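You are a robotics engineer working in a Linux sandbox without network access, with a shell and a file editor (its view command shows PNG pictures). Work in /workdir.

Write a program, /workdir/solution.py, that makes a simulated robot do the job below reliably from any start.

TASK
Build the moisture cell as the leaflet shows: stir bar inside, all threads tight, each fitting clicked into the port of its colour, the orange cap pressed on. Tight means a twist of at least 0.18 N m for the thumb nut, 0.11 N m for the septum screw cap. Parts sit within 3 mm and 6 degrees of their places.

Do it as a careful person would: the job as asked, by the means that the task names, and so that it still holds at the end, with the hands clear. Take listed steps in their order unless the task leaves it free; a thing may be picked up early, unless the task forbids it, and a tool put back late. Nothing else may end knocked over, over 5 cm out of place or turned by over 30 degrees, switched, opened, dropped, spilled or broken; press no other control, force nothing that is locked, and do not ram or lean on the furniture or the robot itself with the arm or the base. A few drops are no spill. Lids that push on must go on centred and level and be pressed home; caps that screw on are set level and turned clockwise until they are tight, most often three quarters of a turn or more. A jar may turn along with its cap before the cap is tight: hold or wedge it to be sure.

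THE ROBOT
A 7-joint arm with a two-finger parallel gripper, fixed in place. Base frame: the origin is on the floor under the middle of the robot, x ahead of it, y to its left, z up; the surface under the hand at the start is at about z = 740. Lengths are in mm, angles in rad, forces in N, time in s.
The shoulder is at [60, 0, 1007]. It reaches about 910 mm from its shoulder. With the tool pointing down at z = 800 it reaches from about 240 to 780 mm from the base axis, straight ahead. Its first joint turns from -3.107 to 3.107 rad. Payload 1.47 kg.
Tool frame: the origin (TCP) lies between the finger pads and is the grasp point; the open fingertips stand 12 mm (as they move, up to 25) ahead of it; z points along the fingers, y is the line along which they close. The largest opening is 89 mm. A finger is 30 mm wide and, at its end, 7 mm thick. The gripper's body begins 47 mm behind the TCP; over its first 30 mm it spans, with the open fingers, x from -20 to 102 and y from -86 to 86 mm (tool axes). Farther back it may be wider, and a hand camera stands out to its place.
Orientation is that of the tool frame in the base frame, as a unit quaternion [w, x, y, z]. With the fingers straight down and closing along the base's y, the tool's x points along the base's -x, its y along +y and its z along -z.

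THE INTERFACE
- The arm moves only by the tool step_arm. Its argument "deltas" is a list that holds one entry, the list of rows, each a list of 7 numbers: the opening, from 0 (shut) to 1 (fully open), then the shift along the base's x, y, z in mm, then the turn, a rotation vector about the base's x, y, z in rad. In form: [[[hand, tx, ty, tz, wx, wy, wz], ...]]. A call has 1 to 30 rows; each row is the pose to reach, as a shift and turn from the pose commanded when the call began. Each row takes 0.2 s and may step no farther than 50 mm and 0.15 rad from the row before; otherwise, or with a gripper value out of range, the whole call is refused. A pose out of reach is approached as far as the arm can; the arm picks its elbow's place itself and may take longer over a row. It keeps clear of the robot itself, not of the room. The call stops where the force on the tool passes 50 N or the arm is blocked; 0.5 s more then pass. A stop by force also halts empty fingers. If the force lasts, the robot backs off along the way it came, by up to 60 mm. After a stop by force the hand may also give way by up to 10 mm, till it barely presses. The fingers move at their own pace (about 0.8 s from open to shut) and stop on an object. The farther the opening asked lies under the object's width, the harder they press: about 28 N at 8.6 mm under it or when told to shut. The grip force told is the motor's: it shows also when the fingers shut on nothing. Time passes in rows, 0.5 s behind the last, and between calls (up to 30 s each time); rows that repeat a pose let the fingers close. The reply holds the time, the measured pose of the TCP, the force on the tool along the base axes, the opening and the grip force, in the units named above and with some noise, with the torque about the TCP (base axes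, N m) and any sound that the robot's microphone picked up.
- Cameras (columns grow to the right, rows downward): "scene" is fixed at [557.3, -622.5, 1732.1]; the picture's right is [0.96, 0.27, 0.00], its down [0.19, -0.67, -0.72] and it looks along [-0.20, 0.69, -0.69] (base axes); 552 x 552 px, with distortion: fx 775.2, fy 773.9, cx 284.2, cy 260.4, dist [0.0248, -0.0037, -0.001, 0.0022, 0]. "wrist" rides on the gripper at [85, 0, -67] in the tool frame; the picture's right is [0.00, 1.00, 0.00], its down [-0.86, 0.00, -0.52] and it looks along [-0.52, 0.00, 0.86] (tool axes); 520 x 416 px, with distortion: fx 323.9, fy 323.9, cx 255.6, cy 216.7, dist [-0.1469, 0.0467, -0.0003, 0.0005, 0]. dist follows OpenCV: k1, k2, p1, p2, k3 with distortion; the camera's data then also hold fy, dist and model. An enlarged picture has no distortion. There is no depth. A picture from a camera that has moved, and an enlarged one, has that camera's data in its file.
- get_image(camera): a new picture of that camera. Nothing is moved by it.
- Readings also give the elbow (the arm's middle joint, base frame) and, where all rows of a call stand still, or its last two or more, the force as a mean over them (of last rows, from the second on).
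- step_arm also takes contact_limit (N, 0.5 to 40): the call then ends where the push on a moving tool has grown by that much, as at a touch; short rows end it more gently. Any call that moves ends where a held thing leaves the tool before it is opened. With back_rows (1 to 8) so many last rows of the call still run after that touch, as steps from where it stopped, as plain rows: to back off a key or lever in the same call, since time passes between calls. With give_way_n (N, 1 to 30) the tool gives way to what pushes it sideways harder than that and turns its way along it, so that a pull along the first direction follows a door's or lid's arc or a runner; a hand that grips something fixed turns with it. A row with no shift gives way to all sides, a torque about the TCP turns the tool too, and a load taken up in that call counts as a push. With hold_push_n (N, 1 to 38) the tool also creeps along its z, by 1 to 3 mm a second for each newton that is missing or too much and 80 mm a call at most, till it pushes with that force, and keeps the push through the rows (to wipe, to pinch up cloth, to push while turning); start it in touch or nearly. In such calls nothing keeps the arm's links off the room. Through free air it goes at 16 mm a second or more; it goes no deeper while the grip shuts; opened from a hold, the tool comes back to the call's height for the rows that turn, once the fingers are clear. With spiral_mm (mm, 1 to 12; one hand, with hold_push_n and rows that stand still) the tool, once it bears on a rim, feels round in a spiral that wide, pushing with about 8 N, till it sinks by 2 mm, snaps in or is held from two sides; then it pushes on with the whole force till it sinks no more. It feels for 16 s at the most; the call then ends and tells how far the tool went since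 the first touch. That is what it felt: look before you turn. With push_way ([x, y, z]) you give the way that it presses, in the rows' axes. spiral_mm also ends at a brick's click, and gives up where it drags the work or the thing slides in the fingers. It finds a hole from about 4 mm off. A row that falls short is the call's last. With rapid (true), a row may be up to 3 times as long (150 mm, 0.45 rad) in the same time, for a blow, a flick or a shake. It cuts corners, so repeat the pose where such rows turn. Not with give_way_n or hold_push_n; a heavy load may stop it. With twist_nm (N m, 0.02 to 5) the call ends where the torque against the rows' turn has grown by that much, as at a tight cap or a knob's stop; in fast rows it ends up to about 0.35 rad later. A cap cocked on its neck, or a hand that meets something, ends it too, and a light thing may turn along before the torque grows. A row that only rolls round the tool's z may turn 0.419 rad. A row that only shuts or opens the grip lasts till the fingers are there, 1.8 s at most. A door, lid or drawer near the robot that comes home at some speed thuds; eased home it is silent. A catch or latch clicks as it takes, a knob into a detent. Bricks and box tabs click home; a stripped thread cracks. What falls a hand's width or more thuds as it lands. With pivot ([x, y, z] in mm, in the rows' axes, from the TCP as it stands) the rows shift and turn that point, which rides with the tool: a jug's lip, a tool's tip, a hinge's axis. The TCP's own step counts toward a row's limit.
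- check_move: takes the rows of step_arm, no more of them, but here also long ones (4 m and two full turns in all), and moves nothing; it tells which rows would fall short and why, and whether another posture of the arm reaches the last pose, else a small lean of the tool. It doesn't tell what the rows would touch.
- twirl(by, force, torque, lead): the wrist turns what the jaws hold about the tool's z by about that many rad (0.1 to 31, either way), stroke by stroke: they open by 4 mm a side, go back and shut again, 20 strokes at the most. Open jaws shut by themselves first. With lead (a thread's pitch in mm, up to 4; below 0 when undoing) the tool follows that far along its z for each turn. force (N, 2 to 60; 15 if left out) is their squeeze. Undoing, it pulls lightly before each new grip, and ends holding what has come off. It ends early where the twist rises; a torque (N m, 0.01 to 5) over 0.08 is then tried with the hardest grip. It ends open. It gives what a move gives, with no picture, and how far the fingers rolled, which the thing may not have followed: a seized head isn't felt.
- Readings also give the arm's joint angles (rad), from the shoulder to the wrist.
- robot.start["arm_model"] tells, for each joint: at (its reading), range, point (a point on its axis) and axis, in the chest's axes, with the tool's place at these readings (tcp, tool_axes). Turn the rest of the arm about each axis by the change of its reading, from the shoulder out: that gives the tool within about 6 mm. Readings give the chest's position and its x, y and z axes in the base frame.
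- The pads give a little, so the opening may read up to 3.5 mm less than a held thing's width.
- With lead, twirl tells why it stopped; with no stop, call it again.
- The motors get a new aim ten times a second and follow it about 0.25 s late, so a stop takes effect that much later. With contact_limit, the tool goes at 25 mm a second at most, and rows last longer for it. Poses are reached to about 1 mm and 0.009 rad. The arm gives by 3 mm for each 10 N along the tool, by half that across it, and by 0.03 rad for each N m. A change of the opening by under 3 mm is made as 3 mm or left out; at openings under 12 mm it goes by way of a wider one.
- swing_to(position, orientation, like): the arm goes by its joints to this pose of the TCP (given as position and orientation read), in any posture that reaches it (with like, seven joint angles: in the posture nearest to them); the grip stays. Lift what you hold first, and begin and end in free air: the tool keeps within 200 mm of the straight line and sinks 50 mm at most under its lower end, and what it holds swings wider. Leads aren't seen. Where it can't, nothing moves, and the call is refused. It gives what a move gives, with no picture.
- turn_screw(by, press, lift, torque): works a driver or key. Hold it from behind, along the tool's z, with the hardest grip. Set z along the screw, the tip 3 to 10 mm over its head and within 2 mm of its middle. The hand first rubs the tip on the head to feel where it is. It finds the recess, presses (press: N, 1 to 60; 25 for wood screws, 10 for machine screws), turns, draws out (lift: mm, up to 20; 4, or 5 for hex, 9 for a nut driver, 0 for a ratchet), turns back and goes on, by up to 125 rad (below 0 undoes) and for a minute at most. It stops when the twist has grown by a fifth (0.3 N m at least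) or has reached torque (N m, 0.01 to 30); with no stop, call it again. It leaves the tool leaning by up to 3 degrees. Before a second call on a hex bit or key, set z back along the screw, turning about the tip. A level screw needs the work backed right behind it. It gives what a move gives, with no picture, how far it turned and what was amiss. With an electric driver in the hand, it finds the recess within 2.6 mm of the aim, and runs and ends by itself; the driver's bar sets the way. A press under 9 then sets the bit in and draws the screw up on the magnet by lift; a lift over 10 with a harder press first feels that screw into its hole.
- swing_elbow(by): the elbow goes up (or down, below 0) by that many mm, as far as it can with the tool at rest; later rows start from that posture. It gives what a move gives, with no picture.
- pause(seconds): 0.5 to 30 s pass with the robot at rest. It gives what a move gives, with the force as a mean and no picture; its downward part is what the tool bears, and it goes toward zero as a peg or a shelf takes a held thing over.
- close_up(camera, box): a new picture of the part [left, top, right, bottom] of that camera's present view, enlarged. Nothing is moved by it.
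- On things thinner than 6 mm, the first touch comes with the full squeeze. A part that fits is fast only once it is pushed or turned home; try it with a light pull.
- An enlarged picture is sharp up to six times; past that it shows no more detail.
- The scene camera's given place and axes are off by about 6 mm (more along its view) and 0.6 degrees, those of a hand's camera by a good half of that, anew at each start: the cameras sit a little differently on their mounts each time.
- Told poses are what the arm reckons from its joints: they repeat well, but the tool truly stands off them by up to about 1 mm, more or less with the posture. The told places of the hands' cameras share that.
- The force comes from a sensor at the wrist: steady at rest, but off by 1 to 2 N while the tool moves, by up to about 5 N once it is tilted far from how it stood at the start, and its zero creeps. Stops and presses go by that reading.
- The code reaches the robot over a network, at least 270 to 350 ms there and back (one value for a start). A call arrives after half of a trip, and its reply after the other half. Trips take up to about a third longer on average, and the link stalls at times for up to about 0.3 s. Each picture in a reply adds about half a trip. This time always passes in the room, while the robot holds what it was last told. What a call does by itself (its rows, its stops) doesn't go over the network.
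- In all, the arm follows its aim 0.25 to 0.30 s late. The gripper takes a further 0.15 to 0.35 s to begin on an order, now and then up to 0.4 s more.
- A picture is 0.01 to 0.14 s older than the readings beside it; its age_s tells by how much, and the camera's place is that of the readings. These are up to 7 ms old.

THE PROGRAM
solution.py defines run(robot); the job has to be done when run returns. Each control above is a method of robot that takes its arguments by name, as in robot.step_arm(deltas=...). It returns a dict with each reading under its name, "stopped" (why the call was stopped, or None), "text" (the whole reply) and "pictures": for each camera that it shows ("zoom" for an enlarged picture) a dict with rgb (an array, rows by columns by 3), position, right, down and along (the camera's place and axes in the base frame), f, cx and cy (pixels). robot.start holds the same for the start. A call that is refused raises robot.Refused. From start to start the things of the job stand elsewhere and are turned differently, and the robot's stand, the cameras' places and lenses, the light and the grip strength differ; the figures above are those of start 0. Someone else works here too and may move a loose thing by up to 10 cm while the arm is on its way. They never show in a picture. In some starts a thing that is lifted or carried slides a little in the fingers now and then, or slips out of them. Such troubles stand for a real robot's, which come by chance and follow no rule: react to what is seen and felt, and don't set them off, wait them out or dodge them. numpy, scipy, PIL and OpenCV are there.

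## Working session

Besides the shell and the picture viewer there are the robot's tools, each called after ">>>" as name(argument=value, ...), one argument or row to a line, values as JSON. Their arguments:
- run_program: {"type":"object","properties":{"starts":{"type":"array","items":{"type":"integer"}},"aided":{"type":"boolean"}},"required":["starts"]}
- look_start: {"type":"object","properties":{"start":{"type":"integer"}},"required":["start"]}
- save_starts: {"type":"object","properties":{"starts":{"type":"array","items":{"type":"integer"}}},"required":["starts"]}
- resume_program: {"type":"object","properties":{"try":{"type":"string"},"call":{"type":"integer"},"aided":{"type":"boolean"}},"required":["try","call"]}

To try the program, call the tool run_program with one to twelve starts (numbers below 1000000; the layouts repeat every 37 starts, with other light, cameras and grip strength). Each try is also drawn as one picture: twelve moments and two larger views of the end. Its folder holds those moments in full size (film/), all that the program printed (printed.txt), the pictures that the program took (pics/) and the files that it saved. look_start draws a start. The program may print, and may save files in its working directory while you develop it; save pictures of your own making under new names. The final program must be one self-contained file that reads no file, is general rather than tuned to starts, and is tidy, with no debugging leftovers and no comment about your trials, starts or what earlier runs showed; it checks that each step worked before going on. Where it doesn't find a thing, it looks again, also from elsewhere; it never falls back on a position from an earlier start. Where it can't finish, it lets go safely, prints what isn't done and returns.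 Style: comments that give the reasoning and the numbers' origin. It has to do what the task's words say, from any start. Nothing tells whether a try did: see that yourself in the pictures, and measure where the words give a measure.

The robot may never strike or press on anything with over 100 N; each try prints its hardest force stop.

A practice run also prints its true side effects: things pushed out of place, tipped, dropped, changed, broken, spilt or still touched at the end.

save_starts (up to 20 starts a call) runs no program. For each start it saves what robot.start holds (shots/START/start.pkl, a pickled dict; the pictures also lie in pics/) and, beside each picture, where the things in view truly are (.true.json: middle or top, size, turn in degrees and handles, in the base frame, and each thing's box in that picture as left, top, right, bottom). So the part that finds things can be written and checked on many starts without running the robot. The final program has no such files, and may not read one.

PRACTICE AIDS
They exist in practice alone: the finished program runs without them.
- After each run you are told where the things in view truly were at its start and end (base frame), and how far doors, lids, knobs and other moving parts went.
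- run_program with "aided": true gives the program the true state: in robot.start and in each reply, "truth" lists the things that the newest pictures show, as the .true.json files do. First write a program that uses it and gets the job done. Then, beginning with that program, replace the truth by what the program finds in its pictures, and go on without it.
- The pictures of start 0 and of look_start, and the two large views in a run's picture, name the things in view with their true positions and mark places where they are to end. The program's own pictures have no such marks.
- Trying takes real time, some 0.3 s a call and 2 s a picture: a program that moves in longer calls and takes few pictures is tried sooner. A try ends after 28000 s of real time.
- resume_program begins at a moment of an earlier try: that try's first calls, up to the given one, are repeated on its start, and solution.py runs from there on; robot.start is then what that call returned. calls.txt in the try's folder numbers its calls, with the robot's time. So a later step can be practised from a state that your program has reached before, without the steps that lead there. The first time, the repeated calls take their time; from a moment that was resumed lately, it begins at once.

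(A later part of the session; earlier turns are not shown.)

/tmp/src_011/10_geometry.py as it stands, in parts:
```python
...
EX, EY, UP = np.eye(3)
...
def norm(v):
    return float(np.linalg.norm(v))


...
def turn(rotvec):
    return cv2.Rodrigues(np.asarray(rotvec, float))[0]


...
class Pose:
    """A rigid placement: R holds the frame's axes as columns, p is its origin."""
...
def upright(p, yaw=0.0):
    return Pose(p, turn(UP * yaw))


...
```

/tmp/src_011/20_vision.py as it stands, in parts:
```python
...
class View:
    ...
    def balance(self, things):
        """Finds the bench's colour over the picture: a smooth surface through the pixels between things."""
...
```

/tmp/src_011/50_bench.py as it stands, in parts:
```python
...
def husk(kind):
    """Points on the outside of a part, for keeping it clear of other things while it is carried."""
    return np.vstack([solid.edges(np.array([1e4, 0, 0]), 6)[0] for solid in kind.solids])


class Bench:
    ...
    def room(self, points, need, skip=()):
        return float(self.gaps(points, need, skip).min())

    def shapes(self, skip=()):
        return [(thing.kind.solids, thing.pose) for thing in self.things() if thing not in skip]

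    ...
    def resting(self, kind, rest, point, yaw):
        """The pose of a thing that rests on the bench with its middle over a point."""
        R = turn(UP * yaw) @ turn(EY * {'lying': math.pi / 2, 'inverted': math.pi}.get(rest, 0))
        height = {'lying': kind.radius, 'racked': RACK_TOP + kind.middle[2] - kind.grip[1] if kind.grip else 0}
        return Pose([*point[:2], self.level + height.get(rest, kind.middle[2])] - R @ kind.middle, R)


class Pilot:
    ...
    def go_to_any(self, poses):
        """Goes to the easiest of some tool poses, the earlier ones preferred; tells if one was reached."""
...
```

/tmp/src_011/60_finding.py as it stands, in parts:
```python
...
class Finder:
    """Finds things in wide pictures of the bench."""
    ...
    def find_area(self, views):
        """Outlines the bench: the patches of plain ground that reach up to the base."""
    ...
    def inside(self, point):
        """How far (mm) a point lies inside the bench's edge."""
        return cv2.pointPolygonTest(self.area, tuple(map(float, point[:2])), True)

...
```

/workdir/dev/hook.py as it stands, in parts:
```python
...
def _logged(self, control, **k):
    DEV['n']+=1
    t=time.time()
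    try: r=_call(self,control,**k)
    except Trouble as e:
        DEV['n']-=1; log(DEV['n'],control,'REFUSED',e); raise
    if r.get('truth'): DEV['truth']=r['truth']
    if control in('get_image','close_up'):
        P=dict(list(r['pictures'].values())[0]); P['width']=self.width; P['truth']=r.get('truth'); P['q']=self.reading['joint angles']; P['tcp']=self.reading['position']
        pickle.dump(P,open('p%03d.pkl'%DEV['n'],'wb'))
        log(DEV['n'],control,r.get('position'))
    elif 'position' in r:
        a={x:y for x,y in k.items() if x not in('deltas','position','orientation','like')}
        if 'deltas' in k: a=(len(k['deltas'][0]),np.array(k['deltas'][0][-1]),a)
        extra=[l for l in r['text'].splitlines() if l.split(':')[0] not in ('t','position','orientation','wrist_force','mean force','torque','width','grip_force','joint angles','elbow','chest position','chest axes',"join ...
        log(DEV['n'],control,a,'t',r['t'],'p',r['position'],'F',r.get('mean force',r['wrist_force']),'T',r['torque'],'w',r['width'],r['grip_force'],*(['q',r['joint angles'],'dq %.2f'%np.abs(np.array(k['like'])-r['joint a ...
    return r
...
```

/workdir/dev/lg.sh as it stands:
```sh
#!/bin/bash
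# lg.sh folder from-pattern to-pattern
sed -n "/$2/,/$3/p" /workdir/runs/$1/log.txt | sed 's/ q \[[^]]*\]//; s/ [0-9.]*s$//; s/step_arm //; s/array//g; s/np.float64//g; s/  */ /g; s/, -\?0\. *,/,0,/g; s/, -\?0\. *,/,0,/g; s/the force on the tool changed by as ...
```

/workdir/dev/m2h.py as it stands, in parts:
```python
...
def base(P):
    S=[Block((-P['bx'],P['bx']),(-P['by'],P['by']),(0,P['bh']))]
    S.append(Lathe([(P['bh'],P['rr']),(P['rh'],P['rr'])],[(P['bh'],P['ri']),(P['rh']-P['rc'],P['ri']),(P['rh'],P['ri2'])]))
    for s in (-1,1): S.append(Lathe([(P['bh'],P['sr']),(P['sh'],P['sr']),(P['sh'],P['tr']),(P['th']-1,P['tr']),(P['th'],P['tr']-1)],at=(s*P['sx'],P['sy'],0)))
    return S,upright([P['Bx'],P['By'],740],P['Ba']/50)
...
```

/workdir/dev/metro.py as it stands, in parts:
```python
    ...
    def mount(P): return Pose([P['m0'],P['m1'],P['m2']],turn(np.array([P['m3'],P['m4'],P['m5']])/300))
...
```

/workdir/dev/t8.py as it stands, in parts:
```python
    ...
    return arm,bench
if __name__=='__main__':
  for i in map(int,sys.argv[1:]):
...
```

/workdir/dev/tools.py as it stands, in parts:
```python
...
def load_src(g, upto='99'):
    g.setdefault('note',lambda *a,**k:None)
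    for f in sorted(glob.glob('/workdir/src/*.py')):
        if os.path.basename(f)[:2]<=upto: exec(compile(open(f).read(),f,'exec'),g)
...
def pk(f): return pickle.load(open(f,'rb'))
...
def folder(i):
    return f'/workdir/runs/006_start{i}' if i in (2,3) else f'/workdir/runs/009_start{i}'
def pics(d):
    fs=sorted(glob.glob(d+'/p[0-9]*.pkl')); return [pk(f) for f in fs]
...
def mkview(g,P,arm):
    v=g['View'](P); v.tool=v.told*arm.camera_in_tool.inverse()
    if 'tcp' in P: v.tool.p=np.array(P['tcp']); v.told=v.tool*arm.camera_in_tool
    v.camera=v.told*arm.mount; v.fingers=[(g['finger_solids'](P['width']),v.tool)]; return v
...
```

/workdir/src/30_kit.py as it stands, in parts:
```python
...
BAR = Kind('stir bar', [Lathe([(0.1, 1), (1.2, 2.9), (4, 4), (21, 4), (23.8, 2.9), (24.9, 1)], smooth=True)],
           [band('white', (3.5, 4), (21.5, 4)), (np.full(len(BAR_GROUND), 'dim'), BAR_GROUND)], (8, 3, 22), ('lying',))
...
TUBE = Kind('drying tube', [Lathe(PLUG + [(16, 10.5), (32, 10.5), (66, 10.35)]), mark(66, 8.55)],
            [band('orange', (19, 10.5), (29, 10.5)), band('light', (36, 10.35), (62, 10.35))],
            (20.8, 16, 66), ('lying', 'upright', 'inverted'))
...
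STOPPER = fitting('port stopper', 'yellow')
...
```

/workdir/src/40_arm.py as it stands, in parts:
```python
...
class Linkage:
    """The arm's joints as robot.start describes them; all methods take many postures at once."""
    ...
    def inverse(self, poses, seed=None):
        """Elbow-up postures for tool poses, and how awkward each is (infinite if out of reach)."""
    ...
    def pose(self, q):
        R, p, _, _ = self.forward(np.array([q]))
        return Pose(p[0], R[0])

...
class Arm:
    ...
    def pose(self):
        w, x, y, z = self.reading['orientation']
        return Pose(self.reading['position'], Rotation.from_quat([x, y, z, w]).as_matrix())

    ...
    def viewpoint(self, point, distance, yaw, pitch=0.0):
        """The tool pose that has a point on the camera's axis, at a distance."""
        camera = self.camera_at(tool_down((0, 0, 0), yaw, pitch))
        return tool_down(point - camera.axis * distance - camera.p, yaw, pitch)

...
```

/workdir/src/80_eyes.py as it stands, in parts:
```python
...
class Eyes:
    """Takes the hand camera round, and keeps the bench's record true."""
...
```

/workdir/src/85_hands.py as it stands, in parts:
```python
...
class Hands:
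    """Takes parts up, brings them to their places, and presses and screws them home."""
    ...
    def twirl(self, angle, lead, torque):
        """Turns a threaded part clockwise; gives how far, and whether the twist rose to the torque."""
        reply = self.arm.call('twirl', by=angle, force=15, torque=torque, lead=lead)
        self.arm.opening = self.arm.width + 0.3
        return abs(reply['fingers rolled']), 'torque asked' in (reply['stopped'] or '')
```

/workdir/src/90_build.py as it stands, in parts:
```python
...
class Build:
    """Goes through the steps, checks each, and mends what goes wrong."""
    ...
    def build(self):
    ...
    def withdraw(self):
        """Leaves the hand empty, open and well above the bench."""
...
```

```bash
cd /workdir/dev; cat > dry.py <<'EOF'
# dry run of the whole build with a kinematic stand-in for the robot
from tools import *
import copy, traceback
OUT=[]
def note(*a,show=None):
    if a[0] in('TROUBLE','park','drag'): OUT.append(' '.join(map(str,a)))
    if a[0]=='plan' and a[2] and VERB: OUT.append('%s %.1f+%.1f'%(a[1][:3]+a[1][-3:],a[2][0],a[2][1]))
VERB=0
load_src(globals())
cal=pk('cal.pkl')
class Fake:
    class Refused(Exception): pass
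    def __init__(s,start):
        s.start=start; s.L=Linkage(start); s.q=np.array(start['joint angles']); s.pose=s.L.pose(s.q); s.w=88.7; s.n=0; s.heard=''
    def reply(s,stopped=None,**k):
        x,y,z,w=Rotation.from_matrix(s.pose.R).as_quat(); s.n+=1; h,s.heard=s.heard,''
        return dict({'position':s.pose.p.tolist(),'orientation':[w,x,y,z],'joint angles':s.q.tolist(),'width':s.w,'wrist_force':[0,0,0],'stopped':stopped,'text':h},**k)
    def step_arm(s,deltas,**o):
        rows=np.array(deltas[0]); assert len(rows)<=30
        d=np.diff(np.vstack([np.zeros(6),rows[:,1:]]),axis=0); assert np.linalg.norm(d[:,:3],axis=1).max()<=50 and np.linalg.norm(d[:,3:],axis=1).max()<=.15
        p0=s.pose
        for r in rows[[len(rows)//2,-1]]:
            want=Pose(p0.p+r[1:4],turn(r[4:])@p0.R); (q,),(c,)=s.L.inverse([want],s.q)
            if c==np.inf:
                e=norm(s.L.pose(q).p-want.p)
                if e>2: OUT.append('SHORT %s by %.0f'%(s.B.to_do[0].thing.kind.name if s.B.to_do else '',e)); want=s.L.pose(q)
            s.q,s.pose=q,want
        w=rows[-1,0]*89
        if s.grasp and w<s.grasp: w=s.grasp
        else: s.grasp=0
        s.w=w
        return s.reply()
    grasp=0
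    def swing_to(s,position,orientation,like): s.q=np.array(like); s.pose=s.L.pose(s.q); return s.reply()
    def twirl(s,by,**k): s.w=s.B.hands.hold.width+12; s.grasp=0; return s.reply('torque asked' if by>10 else None,**{'fingers rolled':by})
class V: screens=[]
Eyes.close_up=lambda s,*a:V()
Eyes.inspect=lambda s,t:t.pose
Eyes.in_hand=lambda s,v:(s.pilot.seat,1)
Eyes.sight=lambda s,h,v:np.zeros(3)
Eyes.on_cell=lambda s,t,g,h:g
def _bar(s,g):
    floor=g.pose(UP*8)
    if not s.pilot.go_to_any([s.arm.viewpoint(floor,250,s.arm.pose.yaw+a,.54) for a in (0,.5,-.5,1,-1)]): OUT.append('nobarview')
    return upright(floor)*Pose(-EX*12.5,turn(EY*math.pi/2))
Eyes.bar_in_glass=_bar
def _push(s,d,f):
    if f>30 or s.arm.robot.snap: s.arm.heard='snap'
Hands.push=_push
_co=Hands.close_on
def _co2(s,thing,hold,tool,h):
    r=s.arm.robot; g=s.arm.grip
    def grip(o): r.grasp=hold.width; g(o)
    s.arm.grip=grip
    try: _co(s,thing,hold,tool,h)
    finally: s.arm.grip=g
Hands.close_on=_co2
def world(i):
    f=f'/workdir/dev/worlds/{i}.pkl'
    S=pk(f); return S
def dry(i,seed=None):
    S=world(i); r=Fake(S['start']); B=Build(r); r.B=B; r.snap=0; b=B.bench
    def gb():
        B.arm.mount=Pose(*S['mount']); b.level=S['level']; B.eyes.finder.area=S['area']
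        for t,p in zip([b.base,b.leaflet]+b.stands+b.parts,S['poses']): t.pose=p and Pose(*p)
        if seed is not None: shuffle(B,np.random.default_rng(seed))
    B.eyes.get_bearings=gb
    OUT.clear(); t=time.time()
    try: B.build(); B.withdraw(); res='ok'
    except Trouble as e: res='FAIL %s'%e
    except Exception: res=traceback.format_exc()
    print(i,seed,res,r.n,'calls %.0fs'%(time.time()-t),'|','; '.join(OUT),flush=True)
    return B
def shuffle(B,rng):
    b=B.bench; base=b.base.pose; sh=B.arm.linkage.shoulder
    loose=[t for t in b.parts if t.kind.rests[0]!='racked']; old={t:t.pose for t in loose}
    for t in loose: t.pose=None
    for t in sorted(loose,key=lambda t:-t.kind.radius):
        rest='lying' if t.kind in (BAR,TUBE,STOPPER) else 'upright'
        while True:
            p=base([rng.uniform(-420,420),rng.uniform(-165,130),0]); pose=b.resting(t.kind,rest,p,rng.uniform(0,6.3))
            if 300<norm((p-sh)[:2])<735 and B.eyes.finder.inside(p)>t.kind.radius+10 and b.room(pose(husk(t.kind)),0)>14: break
        t.pose=pose
if __name__=='__main__':
    VERB='-v' in sys.argv
    for a in sys.argv[1:]:
        if a!='-v': i,_,s=a.partition(':'); dry(int(i),int(s) if s else None)
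EOF
mkdir -p worlds; cat > mkworlds.py <<'EOF'
from t8 import *
for i in range(14):
    arm,bench=world(i); F=Finder(bench)
    views=[mkview(globals(),p,arm) for p in pics(folder(i))[:3]]
    for v in views: v.balance(bench.shapes())
    F.find_area(views)
    every=[bench.base,bench.leaflet]+bench.stands+bench.parts
    print(i,[t.kind.name for t in every if t.pose is None],F.area.round().tolist())
    pickle.dump(dict(start=arm.robot.start,mount=(arm.mount.p,arm.mount.R),level=740.,area=F.area,poses=[t.pose and (t.pose.p,t.pose.R) for t in every]),open(f'worlds/{i}.pkl','wb'))
EOF
python mkworlds.py; python dry.py -v 0
```

```text
0 [] [[-253.0, 647.0], [647.0, -252.0], [1051.0, 153.0], [151.0, 1052.0]]
1 [] [[160.0, -433.0], [724.0, -444.0], [749.0, 837.0], [185.0, 848.0]]
2 [] [[-252.0, 646.0], [648.0, -253.0], [1049.0, 149.0], [150.0, 1048.0]]
3 [] [[-145.0, 685.0], [751.0, -218.0], [1143.0, 171.0], [247.0, 1074.0]]
4 [] [[-148.0, 616.0], [757.0, -289.0], [1153.0, 107.0], [248.0, 1012.0]]
5 [] [[-145.0, 612.0], [755.0, -286.0], [1154.0, 113.0], [253.0, 1011.0]]
6 [] [[-183.0, 721.0], [720.0, -181.0], [1121.0, 221.0], [218.0, 1123.0]]
7 [] [[-111.0, 577.0], [788.0, -323.0], [1181.0, 71.0], [282.0, 970.0]]
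8 [] [[-182.0, 651.0], [714.0, -257.0], [1111.0, 135.0], [214.0, 1043.0]]
9 [] [[-145.0, 682.0], [755.0, -216.0], [1145.0, 175.0], [244.0, 1073.0]]
10 ['stir bar'] [[-147.0, 541.0], [753.0, -358.0], [1137.0, 27.0], [237.0, 926.0]]
11 [] [[-181.0, 647.0], [718.0, -252.0], [1120.0, 149.0], [221.0, 1049.0]]
12 [] [[-110.0, 647.0], [790.0, -252.0], [1180.0, 139.0], [280.0, 1038.0]]
13 [] [[-252.0, 647.0], [648.0, -253.0], [1052.0, 152.0], [153.0, 1052.0]]
0 None ok 278 calls 43s | glaell 0.5+0.0; stibar 0.8+0.0; seaing 2.8+0.0; lidlid 2.0+0.1; thunut 2.0+0.2; thunut 2.0+0.0; septum 2.3+0.0; sepcap 0.9+0.0; dryube 3.2+0.0; siedge 0.7+0.0; oracap 0.7+0.0; dostip 1.1+0.0; eleode 1.1+0.0; park port stopper; porper 3.1+0.0; draube 1.8+0.0
```

>>> run_program(
  starts=[0,3,4,10],
  aided=true,
)

```text
start 0: the program ran to its end; ended at 961 s after 468 calls; force stops 0; side effects: none; picture: runs/012_start0/film.png
truly, at the start (base frame, mm): glass cell middle [275.0, 526.0, 776.0], turned 127.0 degrees; cell stir bar middle [179.0, 551.0, 744.0], turned -128.0 degrees; seal ring middle [132.0, 706.0, 746.0], turned -159.0 degrees; cell lid middle [218.0, 284.0, 754.0], turned -63.0 degrees; septum middle [116.0, 377.0, 748.0], turned -105.0 degrees; sieve cartridge middle [505.0, 352.0, 769.0], turned -48.0 degrees; thumb nut middle [340.0, 176.0, 748.0], turned 20.0 degrees; thumb nut middle [244.0, 425.0, 748.0], turned -157.0 degrees; septum screw cap middle [36.0, 594.0, 750.0], turned 139.0 degrees; platinum electrode middle [589.0, 323.0, 798.0], turned -58.0 degrees; dosing tip middle [642.0, 238.0, 795.0], turned -58.0 degrees; drain tube middle [615.0, 280.0, 795.0], turned -58.0 degrees; port stopper middle [358.0, 251.0, 748.0], turned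 -73.0 degrees; drying tube middle [493.0, -2.0, 750.0], turned 42.0 degrees; drying tube cap middle [419.0, 204.0, 753.0], turned 132.0 degrees; septum stand middle [129.0, 497.0, 747.0], turned -45.0 degrees
truly, at the end (base frame, mm): glass cell middle [373.0, 373.0, 811.0], turned 105.0 degrees; cell stir bar middle [375.0, 368.0, 783.0], turned -176.0 degrees; seal ring middle [373.0, 372.0, 844.0], turned 42.0 degrees; cell lid middle [365.0, 371.0, 871.0], turned -51.0 degrees; sieve cartridge middle [505.0, 352.0, 769.0], turned -48.0 degrees; thumb nut middle [340.0, 176.0, 748.0], turned 20.0 degrees; thumb nut middle [244.0, 425.0, 748.0], turned -157.0 degrees; septum screw cap middle [362.0, 371.0, 887.0], turned 112.0 degrees; platinum electrode middle [589.0, 323.0, 798.0], turned -58.0 degrees; dosing tip middle [642.0, 238.0, 795.0], turned -58.0 degrees; drain tube middle [615.0, 280.0, 795.0], turned -58.0 degrees; port stopper middle [358.0, 251.0, 748.0], turned -73.0 degrees; drying tube middle [383.0, 388.0, 896.0], turned -60.0 degrees; drying tube cap middle [419.0, 204.0, 753.0], turned 132.0 degrees; stopper stand middle [515.0, 133.0, 754.0], turned -45.0 degrees; electrode holder stand middle [615.0, 280.0, 772.0], turned -58.0 degrees
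Trying again: the seal ring does not go in.
Trying again: the drying tube stands 4 mm over its seat.
Trying again: the drying tube stands 4 mm over its seat.
Trying again: the drying tube stands 4 mm over its seat.
Trying again: the drying tube stands 4 mm over its seat.
Trying again: the drying tube is not at its place.
Trying again: the drying tube was not found.
Stopped: the drying tube was not found. Not done: drying tube, sieve cartridge, orange cap, dosing tip, electrode, port stopper, drain tube.

start 3: the program ran to its end; ended at 1223 s after 540 calls; force stops 0; side effects: none; picture: runs/012_start3/film.png
truly, at the start (base frame, mm): glass cell middle [367.0, 584.0, 776.0], turned 74.0 degrees; cell stir bar middle [117.0, 608.0, 744.0], turned -8.0 degrees; seal ring middle [295.0, 695.0, 746.0], turned -58.0 degrees; cell lid middle [348.0, 309.0, 754.0], turned -37.0 degrees; septum middle [136.0, 535.0, 748.0], turned 105.0 degrees; sieve cartridge middle [607.0, 84.0, 769.0], turned -128.0 degrees; thumb nut middle [230.0, 418.0, 748.0], turned 23.0 degrees; thumb nut middle [180.0, 780.0, 748.0], turned -96.0 degrees; septum screw cap middle [108.0, 460.0, 750.0], turned -111.0 degrees; platinum electrode middle [644.0, 334.0, 798.0], turned -55.0 degrees; dosing tip middle [701.0, 251.0, 795.0], turned -55.0 degrees; drain tube middle [673.0, 293.0, 795.0], turned -55.0 degrees; port stopper middle [445.0, 198.0, 748.0], turned 146.0 degrees; drying tube middle [506.0, 247.0, 750.0], turned 16.0 degrees; drying tube cap middle [743.0, 131.0, 753.0], turned 14.0 degrees; sieve stand middle [490.0, 151.0, 753.0], turned -45.0 degrees
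truly, at the end (base frame, mm): glass cell middle [480.0, 410.0, 811.0], turned 52.0 degrees; cell stir bar middle [491.0, 409.0, 783.0], turned -120.0 degrees; seal ring middle [480.0, 410.0, 844.0], turned 90.0 degrees; cell lid middle [409.0, 326.0, 771.0], turned -45.0 degrees; septum middle [405.0, 322.0, 785.0], turned 62.0 degrees; sieve cartridge middle [483.0, 412.0, 798.0], turned -81.0 degrees; thumb nut middle [230.0, 418.0, 748.0], turned 23.0 degrees; thumb nut middle [180.0, 780.0, 748.0], turned -96.0 degrees; septum screw cap middle [405.0, 322.0, 786.0], turned -164.0 degrees; platinum electrode middle [644.0, 334.0, 798.0], turned -55.0 degrees; dosing tip middle [701.0, 251.0, 795.0], turned -55.0 degrees; drain tube middle [673.0, 293.0, 795.0], turned -55.0 degrees; port stopper middle [445.0, 198.0, 748.0], turned 146.0 degrees; drying tube middle [422.0, 339.0, 801.0], turned -5.0 degrees; drying tube cap middle [743.0, 131.0, 753.0], turned 14.0 degrees; electrode holder stand middle [673.0, 293.0, 772.0], turned -55.0 degrees
Trying again: the sieve cartridge does not go in.
Trying again: the sieve cartridge does not go in.
Trying again: the sieve cartridge does not go in.
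Trying again: the sieve cartridge does not go in.
Trying again: the sieve cartridge does not go in.
Trying again: the sieve cartridge does not go in.
Stopped: the sieve cartridge is not at its place. Not done: sieve cartridge, orange cap, dosing tip, electrode, port stopper, drain tube.

start 4: the program ran to its end; ended at 1031 s after 526 calls; force stops 0; side effects: none; picture: runs/012_start4/film.png
truly, at the start (base frame, mm): glass cell middle [390.0, 544.0, 776.0], turned 160.0 degrees; cell stir bar middle [373.0, 423.0, 744.0], turned 40.0 degrees; seal ring middle [155.0, 633.0, 746.0], turned 76.0 degrees; cell lid middle [384.0, 209.0, 754.0], turned 111.0 degrees; septum middle [172.0, 413.0, 748.0], turned -64.0 degrees; sieve cartridge middle [698.0, -23.0, 769.0], turned -7.0 degrees; thumb nut middle [209.0, 354.0, 748.0], turned -41.0 degrees; thumb nut middle [-1.0, 482.0, 748.0], turned -49.0 degrees; septum screw cap middle [269.0, 368.0, 750.0], turned -61.0 degrees; platinum electrode middle [673.0, 202.0, 798.0], turned -27.0 degrees; dosing tip middle [762.0, 156.0, 795.0], turned -27.0 degrees; drain tube middle [718.0, 179.0, 795.0], turned -27.0 degrees; port stopper middle [715.0, 40.0, 748.0], turned -118.0 degrees; drying tube middle [658.0, 300.0, 750.0], turned 173.0 degrees; drying tube cap middle [573.0, 0.0, 753.0], turned 46.0 degrees; septum stand middle [235.0, 462.0, 747.0], turned -45.0 degrees
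truly, at the end (base frame, mm): glass cell middle [480.0, 339.0, 811.0], turned 157.0 degrees; seal ring middle [480.0, 338.0, 844.0], turned 30.0 degrees; cell lid middle [406.0, 246.0, 754.0], turned -47.0 degrees; sieve cartridge middle [481.0, 345.0, 798.0], turned 60.0 degrees; thumb nut middle [209.0, 354.0, 748.0], turned -41.0 degrees; thumb nut middle [-1.0, 482.0, 748.0], turned -49.0 degrees; septum screw cap middle [406.0, 246.0, 770.0], turned -88.0 degrees; platinum electrode middle [673.0, 202.0, 798.0], turned -27.0 degrees; dosing tip middle [762.0, 156.0, 795.0], turned -27.0 degrees; drain tube middle [718.0, 179.0, 795.0], turned -27.0 degrees; port stopper middle [715.0, 40.0, 748.0], turned -118.0 degrees; drying tube middle [427.0, 266.0, 775.0], turned 131.0 degrees; drying tube cap middle [573.0, 0.0, 753.0], turned 46.0 degrees; electrode holder stand middle [718.0, 179.0, 772.0], turned -27.0 degrees; stopper stand middle [621.0, 98.0, 754.0], turned -45.0 degrees; sieve stand middle [490.0, 80.0, 753.0], turned -45.0 degrees
Trying again: swing_to was refused: it found no way there; nothing moved.
Trying again: swing_to was refused: it found no way there; nothing moved.
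Trying again: the sieve cartridge does not go in.
Trying again: the sieve cartridge is not at its place.
Trying again: the sieve cartridge was not found.
Trying again: the sieve cartridge was not found.
Trying again: the sieve cartridge was not found.
Trying again: the sieve cartridge was not found.
Stopped: the sieve cartridge was not found. Not done: sieve cartridge, orange cap, dosing tip, electrode, port stopper, drain tube.

start 10: the program ran to its end; ended at 1010 s after 500 calls; force stops 0; side effects: none; picture: runs/012_start10/film.png
truly, at the start (base frame, mm): glass cell middle [400.0, 443.0, 776.0], turned 44.0 degrees; cell stir bar middle [107.0, 481.0, 744.0], turned 88.0 degrees; seal ring middle [337.0, 583.0, 746.0], turned -37.0 degrees; cell lid middle [379.0, 179.0, 754.0], turned -50.0 degrees; septum middle [341.0, 374.0, 748.0], turned 150.0 degrees; sieve cartridge middle [739.0, -95.0, 769.0], turned -118.0 degrees; thumb nut middle [148.0, 353.0, 748.0], turned -100.0 degrees; thumb nut middle [209.0, 317.0, 748.0], turned 111.0 degrees; septum screw cap middle [10.0, 457.0, 750.0], turned -172.0 degrees; platinum electrode middle [686.0, 109.0, 798.0], turned -53.0 degrees; dosing tip middle [747.0, 29.0, 795.0], turned -53.0 degrees; drain tube middle [717.0, 69.0, 795.0], turned -53.0 degrees; port stopper middle [637.0, -71.0, 748.0], turned -16.0 degrees; drying tube middle [656.0, 242.0, 750.0], turned 78.0 degrees; drying tube cap middle [589.0, 190.0, 753.0], turned -122.0 degrees; septum stand middle [235.0, 391.0, 747.0], turned -45.0 degrees
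truly, at the end (base frame, mm): glass cell middle [479.0, 267.0, 811.0], turned 106.0 degrees; seal ring middle [480.0, 268.0, 844.0], turned -104.0 degrees; cell lid middle [411.0, 176.0, 775.0], turned -16.0 degrees; sieve cartridge middle [481.0, 272.0, 798.0], turned -67.0 degrees; thumb nut middle [148.0, 353.0, 748.0], turned -100.0 degrees; thumb nut middle [209.0, 317.0, 748.0], turned 111.0 degrees; septum screw cap middle [408.0, 174.0, 790.0], turned 44.0 degrees; platinum electrode middle [686.0, 109.0, 798.0], turned -53.0 degrees; dosing tip middle [747.0, 29.0, 795.0], turned -53.0 degrees; drain tube middle [717.0, 69.0, 795.0], turned -53.0 degrees; port stopper middle [637.0, -71.0, 748.0], turned -16.0 degrees; drying tube middle [414.0, 199.0, 802.0], turned -14.0 degrees; drying tube cap middle [589.0, 190.0, 753.0], turned -122.0 degrees; electrode holder stand middle [717.0, 69.0, 772.0], turned -53.0 degrees; stopper stand middle [621.0, 27.0, 754.0], turned -45.0 degrees; sieve stand middle [490.0, 9.0, 753.0], turned -45.0 degrees
Trying again: the sieve cartridge does not go in.
Trying again: the sieve cartridge is not at its place.
Trying again: the sieve cartridge was not found.
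Trying again: the sieve cartridge was not found.
Trying again: the sieve cartridge was not found.
Trying again: the sieve cartridge was not found.
Stopped: the sieve cartridge was not found. Not done: sieve cartridge, orange cap, dosing tip, electrode, port stopper, drain tube.
```

```bash
cd /workdir; for s in 0 3 4 10; do echo "=========== $s"; grep -E '^# (DONE|TROUBLE|touch|pushed|spiral|pressed|twirled|on cell|bar|park)|heard|END' runs/012_start$s/log.txt | sed 's/array//g; s/np.float64//g; s/  */ /g; s/step_arm//' | cut -c1-150 | head -44; done
```

```text
=========== 0
# touch 0.31 [-0.2 0. 0.2]
# on cell glass cell [0.35 0.67 0.05] [0.47 0.33 0.27 0.2 0.21]
# DONE glass cell
# bar [ 5.49 -1.29 0. ] 0.82 0.45
# DONE stir bar
# touch 9.49 [-0.6 0. 0.1]
# spiral 8.83 [-1.21 -0.87 7.33] 
# touch 9.17 [-0.6 -0.4 -0.1]
# spiral 9.07 [-1.14 -0.98 7.47] 
# touch 9.22 [-0.3 -0.2 0. ]
# spiral 8.48 [-1.04 -1.01 7.29] 
# TROUBLE the seal ring does not go in
# touch 0.18 [-0.7 0.1 0.3]
# on cell seal ring [-0.16 -0.47 -0.57] [0.77 0.77 0.08 0.05 0.03]
# DONE seal ring
# touch 0.75 [-0.8 0.1 -0.4]
# on cell lid [ 0.82 -0.21 1.01] [0.74 0.72 0.05 0.04 0.01]
# DONE lid
# DONE thumb nut
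# DONE thumb nut
# touch 0.09 [-1.1 -0.3 2.3]
# on cell septum [0.05 0.1 0.35] [0.7 0.7 0.11 0.09 0.03]
# DONE septum
# touch 7.36 [-0.5 0.3 -0.1]
# twirled 1.37 True
# on cell septum screw cap [ 0.01 -0.03 0.55] [0.23 0.23 0.14 0.13 0.07]
# DONE septum screw cap
# touch 12.57 [-0.9 -0.3 1.3]
# pushed 4.8 [-1.2 -0.4 1.9] 
# pressed 5.7 5.52 
# on cell drying tube [0.05 0.06 4.18] [0.21 0.35 0.34 0.25 0.11]
# on cell drying tube [0. 0.06 5.25] [0.21 0.54 0.54 0.4 0.15]
# on cell drying tube [-0.1 0.04 4.21] [0.23 0.53 0.53 0.47 0.21]
# TROUBLE the drying tube stands 4 mm over its seat
# touch 5.55 [-0.8 0. -1.5]
# pushed 3.45 [-0.3 -0.2 -0.2] 
# pressed 6.7 5.82 
# on cell drying tube [0.02 0.02 4.08] [0.16 0.32 0.31 0.29 0.12]
# on cell drying tube [0. 0.03 5.27] [0.17 0.4 0.42 0.29 0.13]
# on cell drying tube [-0.01 0.02 4.31] [0.21 0.54 0.54 0.34 0.25]
# TROUBLE the drying tube stands 4 mm over its seat
# touch 4.94 [-0.6 -0.1 0. ]
# pushed 2.44 [-0.6 0.1 -0.4] 
# pressed 6.0 4.92 
=========== 3
# touch 6.1 [-0.4 -0.1 -1.3]
# pushed 0.0 [-0.5 -0.2 0.5] 
# on cell glass cell [ 0.75 0.08 -0.45] [0.44 0.3 0.19 0.19 0.19]
# DONE glass cell
# bar [10.4 -0.48 0. ] 0.79 0.55
# DONE stir bar
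# touch 1.73 [-0.8 -0.2 -0.2]
# pushed 1.42 [-0.1 0.1 3.7] 
# on cell seal ring [0.56 0.3 0.39] [0.8 0.79 0.29 0.08 0.04]
# DONE seal ring
# touch 0.84 [-0.4 -0.1 0.2]
# on cell lid [-0.37 0.34 1.09] [0.73 0.73 0.28 0.04 0.01]
# DONE lid
# DONE thumb nut
# DONE thumb nut
# touch -0.04 [-0.9 -0.5 2.6]
# on cell septum [ 0.06 0.06 -0.01] [0.68 0.52 0.24 0.03 0.03]
# DONE septum
# touch 7.24 [-0.3 0. 0.3]
# twirled 1.23 True
# on cell septum screw cap [0.01 0.09 2.41] [0.21 0.22 0.15 0.1 0.06]
# on cell septum screw cap [-0.02 0. 0.73] [0.28 0.28 0.18 0.04 0.04]
# DONE septum screw cap
# touch 13.03 [0. 0.9 0.7]
185  (24, ([ 0. , -0. , -0. , -28.03, 0. , 0. , 0. ]), {'contact_limit': 24}) t 403.0 p [515.5, 412.7, 910.8] F [-0.6, -2.9, 23.5] T [0.24, 0.5, 0.01]
# pushed 0.86 [1.2 0.6 9. ] heard: snap
# on cell drying tube [0.02 0.02 0.42] [0.2 0.11 0.09 0.06 0.09]
# DONE drying tube
# touch 9.79 [-0.7 -0.3 0.3]
# pushed 9.79 [-0.9 -0.3 0.5] 
# spiral 9.59 [-0.88 -0.77 7.33] 
# touch 9.69 [-0.6 0. 0.2]
# pushed 9.59 [-1. -0.3 0.4] 
# spiral 9.38 [-1.08 -1.45 7.44] 
# touch 9.57 [-0.9 -0.2 0.3]
# pushed 9.57 [-0.9 -0.2 0.5] 
# spiral 9.17 [-1.4 -1.93 7.56] 
# TROUBLE the sieve cartridge does not go in
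# touch 48.41 [-0.7 0.3 -0.1]
# spiral 11.91 [-0.07 -0.12 4.17] 
# touch 12.29 [-0.5 0.3 0. ]
# pushed 12.29 [-0.6 -0.3 0.2] 
# spiral 11.99 [-0.52 -1.02 7.09] 
# touch 12.4 [-0.6 0.1 -0.2]
=========== 4
# touch 0.7 [-0.1 -0.3 0.5]
# on cell glass cell [0.6 0.73 0.58] [0.51 0.51 0.27 0.27 0.23]
# DONE glass cell
# bar [-0.1 12.6 0. ] 0.58 0.33
# DONE stir bar
# touch 3.6 [ 0. -0.6 1.6]
# pushed 3.42 [-0.3 -0.6 1.7] 
# spiral 1.82 [0.95 0.15 8.23] 
# on cell seal ring [0.06 0.29 0.14] [0.82 0.82 0.49 0.09 0.04]
# DONE seal ring
# touch 0.88 [ 0.3 -0.7 0.7]
# on cell lid [0.09 0.27 0.94] [0.74 0.74 0.23 0.04 0.02]
# DONE lid
# DONE thumb nut
# DONE thumb nut
# touch 0.48 [ 0.5 -0.4 0.9]
# on cell septum [ 0. -0.05 0.61] [0.69 0.69 0.2 0.09 0.03]
# DONE septum
# touch 7.46 [ 0.4 -0.9 1.1]
# twirled 1.46 True
# on cell septum screw cap [ 0.03 -0.02 0.6 ] [0.23 0.23 0.17 0.05 0.05]
# DONE septum screw cap
# TROUBLE swing_to was refused: it found no way there; nothing moved
# TROUBLE swing_to was refused: it found no way there; nothing moved
# touch 10.8 [2.7 2. 2. ]
216  (22, ([ 0. , -0. , -0. , -25.8, 0. , 0. , 0. ]), {'contact_limit': 24}) t 454.6 p [483.6, 374.9, 907.3] F [2.9, 1.1, 2.6] T [-0.01, -0.06, -0.59]
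# pushed -1.08 [2.9 1.1 2.6] heard: snap
# on cell drying tube [-0.05 -0.05 0.01] [0.31 0.22 0.14 0.08 0.05]
# DONE drying tube
# touch 13.57 [ 0.7 -0.4 1. ]
# pushed 13.57 [ 0.6 -0.2 1. ] 
# spiral 13.26 [ 0.23 -0.28 8.03] 
# touch 13.64 [ 0.5 -0.5 0.8]
# pushed 13.63 [ 0.1 -0.3 1. ] 
# spiral 13.23 [ 0.23 -1.24 7.98] 
# touch 14.04 [ 0. -0.5 0.6]
# pushed 14.04 [ 0. -0.7 0.7] 
# spiral 13.64 [ 0.15 -1.96 8.05] 
# TROUBLE the sieve cartridge does not go in
# touch -1.77 [0.1 0. 0.1]
# on cell sieve cartridge [ 0. -0. 14.11] [0. 0. 0. 0. 0.]
# on cell sieve cartridge [ 0. 0.01 -0.84] [0. 0. 0. 0. 0.]
# on cell sieve cartridge [-0. 0. 4.53] [0. 0. 0. 0. 0.]
# TROUBLE the sieve cartridge is not at its place
=========== 10
# touch 0.36 [0.1 0.3 0.3]
# on cell glass cell [ 0.46 -0.06 0.33] [0.55 0.34 0.3 0.22 0.23]
# DONE glass cell
# bar [-4.76 -2.55 0. ] 0.91 0.6
# DONE stir bar
# touch 0.74 [-0.4 -0.2 1.2]
# on cell seal ring [0.58 0.14 0.68] [0.83 0.83 0.5 0.08 0.05]
# DONE seal ring
# touch 1.09 [0.1 0.2 0. ]
# pushed 1.09 [-0.7 -0.2 0.6] 
# on cell lid [-0.7 -0.42 0.62] [0.76 0.76 0.17 0.04 0.01]
# DONE lid
# DONE thumb nut
# DONE thumb nut
# touch 0.31 [-0.5 0. 0.7]
# on cell septum [-0.09 -0.03 0.19] [0.71 0.71 0.12 0.08 0.03]
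# DONE septum
# touch 7.61 [-0.3 0. 0.9]
# twirled 1.56 True
# on cell septum screw cap [ 0.04 -0.05 0.76] [0.21 0.21 0.11 0.06 0.06]
# DONE septum screw cap
# touch 10.61 [-0.6 0.6 -1.5]
178  (22, ([ 0. , -0. , -0. , -25.61, 0. , 0. , 0. ]), {'contact_limit': 24}) t 393.5 p [513.4, 272.9, 915.0] F [-0.6, 1.5, 0.7] T [0.02, -0.05, 0.01]
# pushed 1.0 [-0.6 1.5 0.7] heard: snap
# on cell drying tube [0.05 0.03 1.07] [0.48 0.28 0.19 0.14 0.1 ]
# DONE drying tube
# touch 13.25 [-0.1 0.1 0.7]
# pushed 13.25 [-0.5 -0.1 0.8] 
# spiral 13.15 [-0.45 -0.22 7.81] 
# touch 13.38 [-0.1 -0.2 0.6]
# pushed 13.28 [-0.4 -0.5 0.5] 
# spiral 13.38 [ 0.1 -1.06 7.8 ] 
# touch 48.19 [ 0. -0.1 0.4]
# spiral 47.6 [0.25 0.33 7.75] 
# TROUBLE the sieve cartridge does not go in
# touch 12.6 [-0.2 0. 0.9]
# pushed 12.6 [-0.3 0.1 0.7] 
# spiral 12.19 [-0.33 -0.55 7.91] 
# touch 12.67 [-0.6 -0.1 0.4]
# pushed 12.67 [-0.7 -0.1 1.2] 
# spiral 12.27 [-0.05 -1.07 7.86] 
# touch -1.74 [-0.3 0.1 -0.1]
# on cell sieve cartridge [-0. 0. 3.45] [0. 0. 0. 0. 0.]
# on cell sieve cartridge [-0. -0. -0.32] [0. 0. 0. 0. 0.]
```

View /workdir/runs/012_start4/film.png

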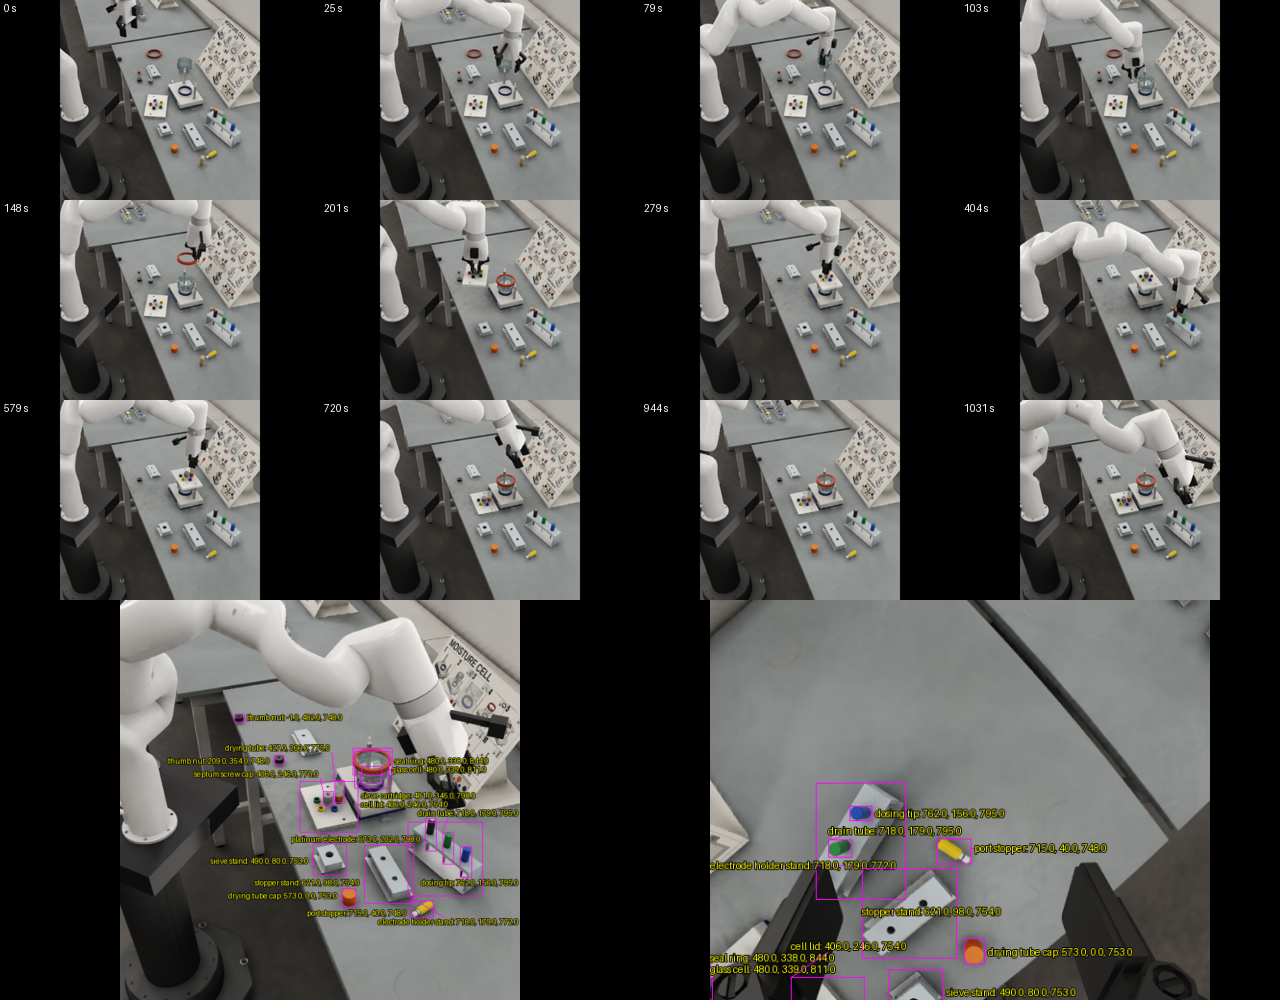

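```bash
cd /workdir; grep END runs/012_start*/log.txt; lg(){ dev/lg.sh "$@" | sed 's/stopped in row \([0-9]*\): LIMIT.*/LIM\1/' | cut -c1-175; }; echo; lg 012_start4 'DONE drying tube' 'does not go in' | tail -14;  lg 012_start4 'TROUBLE the sieve cartridge does not' '# touch' | head -22; echo ======; lg 012_start0 'DONE septum screw' 'TROUBLE' | tail -32
```

```text
runs/012_start0/log.txt:END 3602.2120418548584
runs/012_start10/log.txt:END 3541.577489376068
runs/012_start3/log.txt:END 5714.356582403183
runs/012_start4/log.txt:END 3481.4812848567963

257 close_up None
# in hand [ 1.02 -0.25 -0.32] [ 0. 0.02 -0. ] 0.75
# sight drying tube [-0.47 2.14 -0. ] 0.65
258 (1, ([ 0. , 0.21, 1.37, -12.85,0, -0.01, 0. ]), {}) t 552.1 p [501.4, 360.1, 983.0] F [0.3, -0.4, 0.3] T [0.08, 0.04, 0.02] w 15.9 27.7
259 (1, ([ 0. , -0.27, -0.24, -1.15,0,0, 0. ]), {}) t 553.2 p [501.6, 359.0, 980.8] F [0.5, -0.3, 0.5] T [0.05, 0.04, 0.0] w 15.9 27.8
260 (1, ([ 0. , -0.43, 0.64, 0.61,0,0, 0. ]), {}) t 554.4 p [501.0, 360.2, 981.7] F [0.4, -0.1, 0.0] T [0.03, 0.05, 0.01] w 15.9 28.0
261 (1, ([ 0. , 0.05, -0.32, -0.11,0,0, 0. ]), {}) t 555.5 p [501.0, 360.1, 981.6] F [0.4, -0.2, 0.1] T [0.05, 0.03, 0.01] w 15.9 28.1
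262 (16, ([ 0. ,0,0, -53.04,0,0, 0. ]), {'cl': 4.0}) t 559.1 p [501.2, 359.8, 944.6] F [0.0, -0.5, 0.6] T [0.0, 0.05, 0.0] w 15.9 27.7 LIM14
# touch 14.04 [ 0. -0.5 0.6]
263 (16, ([ 0. ,0,0, -19.04,0,0, 0. ]), {'cl': 8}) t 561.3 p [501.2, 359.9, 944.6] F [0.0, -0.7, 0.7] T [0.03, 0.04, 0.0] w 15.9 27.4 LIM7
# pushed 14.04 [ 0. -0.7 0.7] 
264 (2, ([0.,0,0,0,0,0, 0.]), {'hold_push_n': 8, 'spiral_mm': 3, 'push_way': [0, 0, -1]}) t 578.9 p [502.0, 361.9, 944.2] F [0.15, -1.96, 8.05] T [-0.34, 0.11, 0.04] w 15.9 27
# spiral 13.64 [ 0.15 -1.96 8.05] 
# TROUBLE the sieve cartridge does not go in
# TROUBLE the sieve cartridge does not go in
265 (2, ([0.,0,0,0,0,0, 0.]), {}) t 580.2 p [502.1, 361.6, 944.2] F [0.65, -5.33, 8.47] T [-0.38, 0.06, 0.02] w 15.9 28.4
266 (2, ([ 0.,0,0, 60.,0,0, 0.]), {}) t 581.6 p [499.9, 364.5, 997.8] F [0.2, -0.4, 0.1] T [0.01, 0.03, 0.0] w 15.9 27.9
267 swing_to {} t 583.0 p [499.9, 365.3, 1067.9] F [0.3, -0.1, -0.1] T [0.02, 0.03, 0.0] w 15.9 28.1 dq 0.01
268 swing_to {} t 584.8 p [699.3, -25.7, 826.2] F [0.2, -0.3, 0.0] T [0.03, 0.03, -0.01] w 15.6 28.0 dq 0.01
269 close_up None
# in hand [ 0.36 -0.07 0.22] [ 0. 0. -0.] 0.8
270 (2, ([ 0. , 0.22, -0.4 , -19.42,0,0, 0. ]), {}) t 586.8 p [699.5, -25.6, 806.3] F [0.4, 0.0, 0.3] T [0.01, 0.05, 0.0] w 15.6 28.2
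271 (1, ([ 0. , 0.1 , -0.45, 0.38,0,0, 0. ]), {}) t 587.9 p [699.5, -25.6, 806.4] F [0.3, 0.3, 0.1] T [-0.04, 0.03, 0.01] w 15.6 27.9
272 (1, ([ 0. , 0.1 , -0.45, 0.3 ,0,0, 0. ]), {}) t 589.0 p [700.0, -26.6, 807.4] F [0.1, -0.3, 0.3] T [0.03, -0.01, 0.0] w 15.6 28.1
273 (1, ([ 0. , -0.3 , 0.35, -0.5 ,0,0, 0. ]), {}) t 590.0 p [699.3, -25.6, 806.1] F [0.4, -0.1, 0.4] T [0.0, 0.05, 0.0] w 15.6 28.2
274 (1, ([ 0. , 0.26, -0.45, 0.54,0,0, 0. ]), {}) t 591.1 p [700.1, -26.7, 807.3] F [0.1, -0.1, 0.1] T [0.0, -0.01, 0.01] w 15.6 27.9
275 (1, ([ 0. , -0.38, 0.43, -0.42,0,0, 0. ]), {}) t 592.3 p [699.4, -25.7, 807.0] F [0.5, 0.3, 0.3] T [-0.04, 0.05, 0.0] w 15.6 27.6
276 (4, ([ 0.,0,0, -9.,0,0, 0.]), {'cl': 4.0}) t 594.1 p [699.7, -26.0, 802.2] F [0.1, -0.3, 0.9] T [0.04, 0.02, 0.0] w 15.6 27.9 LIM4
277 (2, ([0.34,0,0,0,0,0, 0. ]), {}) t 596.0 p [699.8, -26.1, 802.2] F [0.21, -0.22, 0.47] T [0.05, 0.0, 0.01] w 29.6 0.1
278 (2, ([ 0.34,0,0, 45. ,0,0, 0. ]), {}) t 597.4 p [699.2, -25.9, 846.9] F [0.1, -0.2, 0.3] T [0.02, -0.01, 0.0] w 29.6 0.1
# plan sieve cartridge ((0.6666666666666666), (2.581976680161183e-09), ([ 0.,0, -1.]), ([ 0.,0, 36.]))
279 (2, ([0.34,0,0,0,0,0, 0. ]), {}) t 601.6 p [699.3, -26.0, 846.8] F [0.19, -0.16, 0.27] T [0.01, 0.01, 0.0] w 29.6 0.1
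280 swing_to {} t 603.5 p [698.7, -23.8, 860.8] F [0.4, -0.2, 0.4] T [0.05, 0.05, 0.0] w 29.6 0.1 dq 0.02
281 close_up None
# inspect sieve cartridge [ 0.44 -0.35 0. ] 0.96 0.68
282 (1, ([ 0.34, 0.39, -0.98, -29.81,0,0, -0. ]), {}) t 605.9 p [699.2, -25.4, 831.8] F [0.3, -0.3, 0.3] T [0.05, 0.03, -0.01] w 29.6 0.1
======
223 (1, ([ 0. , 1.16, 0.09, -13.3 ,0,0, -0. ]), {}) t 512.4 p [410.6, 376.2, 925.2] F [-0.5, 0.0, -0.7] T [0.07, 0.12, -0.08] w 20.1 28.0
224 (1, ([ 0. , -0.36, -0.19, 0.42,0,0, 0. ]), {}) t 513.4 p [409.7, 376.0, 925.1] F [-0.5, -0.1, -0.7] T [0.07, 0.12, -0.09] w 20.1 27.6
225 (1, ([ 0. , 0.36, -0.03, 0.5 ,0,0, 0. ]), {}) t 514.5 p [410.6, 376.2, 926.3] F [-0.6, 0.0, -1.0] T [0.1, 0.14, -0.09] w 20.1 28.6
226 (1, ([ 0. , -0.36, -0.19, -0.46,0,0, 0. ]), {}) t 515.6 p [409.6, 375.9, 924.8] F [-0.5, 0.1, -0.7] T [0.07, 0.11, -0.06] w 20.1 28.2
227 (1, ([0. , 0.44, 0.05, 0.74,0,0, 0. ]), {}) t 516.7 p [410.4, 376.1, 926.1] F [-0.7, 0.2, -0.7] T [0.07, 0.11, -0.08] w 20.1 27.5
228 (9, ([ 0. ,0,0, -21.37,0,0, 0. ]), {'cl': 4.0}) t 518.6 p [410.3, 376.6, 919.3] F [-0.9, -0.3, 1.3] T [0.09, 0.14, -0.1] w 20.1 27.7 LIM6
# touch 12.57 [-0.9 -0.3 1.3]
229 (23, ([ 0. ,0,0, -27.57,0,0, 0. ]), {'cl': 24}) t 523.3 p [410.6, 375.8, 911.2] F [-1.2, -0.4, 1.9] T [0.1, 0.23, -0.07] w 20.1 27.8 LIM19
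# pushed 4.8 [-1.2 -0.4 1.9] 
230 (2, ([0.35,0,0,0,0,0, 0. ]), {}) t 525.0 p [410.5, 375.9, 910.5] F [-0.73, -0.15, 0.12] T [0.1, 0.14, -0.11] w 30.8 0.0
231 (2, ([ 0.35,0,0, 60. ,0,0, 0. ]), {}) t 526.3 p [409.9, 375.7, 969.8] F [-0.6, 0.0, -1.1] T [0.12, 0.16, -0.09] w 30.8 0.0
232 (2, ([0.,0,0,0,0,0, 0.]), {}) t 528.4 p [410.3, 375.5, 970.3] F [-0.4, -0.06, -0.9] T [0.11, 0.15, -0.07] w 0.0 22.2
233 swing_to {} t 531.2 p [392.1, 392.5, 1112.7] F [-0.7, 0.3, -0.6] T [-0.04, -0.11, -0.01] w 0.0 22.7 dq 0.04
234 swing_to {} t 532.7 p [392.4, 391.9, 972.3] F [-0.6, 0.1, -0.5] T [-0.01, -0.09, 0.0] w 0.0 22.9 dq 0.06
235 (1, ([ 0. , 0.2 , 0.83, -14.82,0,0, -0. ]), {}) t 533.8 p [392.8, 393.5, 957.9] F [-0.5, 0.2, -0.5] T [-0.03, -0.08, 0.0] w 0.0 22.7
236 (1, ([ 0. , -0.17, -0.65, -0.34,0,0, 0. ]), {}) t 534.9 p [393.1, 392.4, 957.7] F [-0.6, 0.2, -0.6] T [-0.03, -0.11, 0.0] w 0.0 23.0
237 (8, ([ 0.,0,0, -19.,0,0, 0.]), {'cl': 4.0}) t 537.2 p [393.2, 393.2, 947.4] F [-0.7, 0.2, 0.2] T [-0.05, -0.1, 0.0] w 0.0 22.6 LIM7
238 (29, ([ 0. ,0,0, -34.7,0,0, 0. ]), {'cl': 40}) t 543.7 p [397.9, 399.3, 947.0] F [-0.4, -0.6, 3.9] T [-0.02, -0.1, -0.02] w 0.0 22.8 LIM28
# pressed 5.7 5.52 
239 (2, ([ 0.,0,0, 40.,0,0, 0.]), {}) t 545.0 p [397.2, 399.2, 985.1] F [-0.6, 0.1, -0.7] T [-0.01, -0.1, -0.01] w 0.0 23.0
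240 close_up None
# sight lid [1.12 0.43 0.11] 0.86
# on cell drying tube [0.05 0.06 4.18] [0.21 0.35 0.34 0.25 0.11]
241 swing_to {} t 549.8 p [426.9, 391.3, 989.9] F [-0.6, 0.1, -0.5] T [-0.01, -0.1, 0.0] w 0.0 23.5 dq 0.02
242 close_up None
# sight lid [-0.14 0.33 0.14] 0.68
# on cell drying tube [0. 0.06 5.25] [0.21 0.54 0.54 0.4 0.15]
243 swing_to {} t 552.8 p [410.4, 421.4, 989.3] F [-0.4, -0.2, -0.6] T [0.02, -0.07, 0.0] w 0.0 22.3 dq 0.04
244 close_up None
# sight lid [-0.05 0.24 0.13] 0.86
# on cell drying tube [-0.1 0.04 4.21] [0.23 0.53 0.53 0.47 0.21]
# TROUBLE the drying tube stands 4 mm over its seat
```

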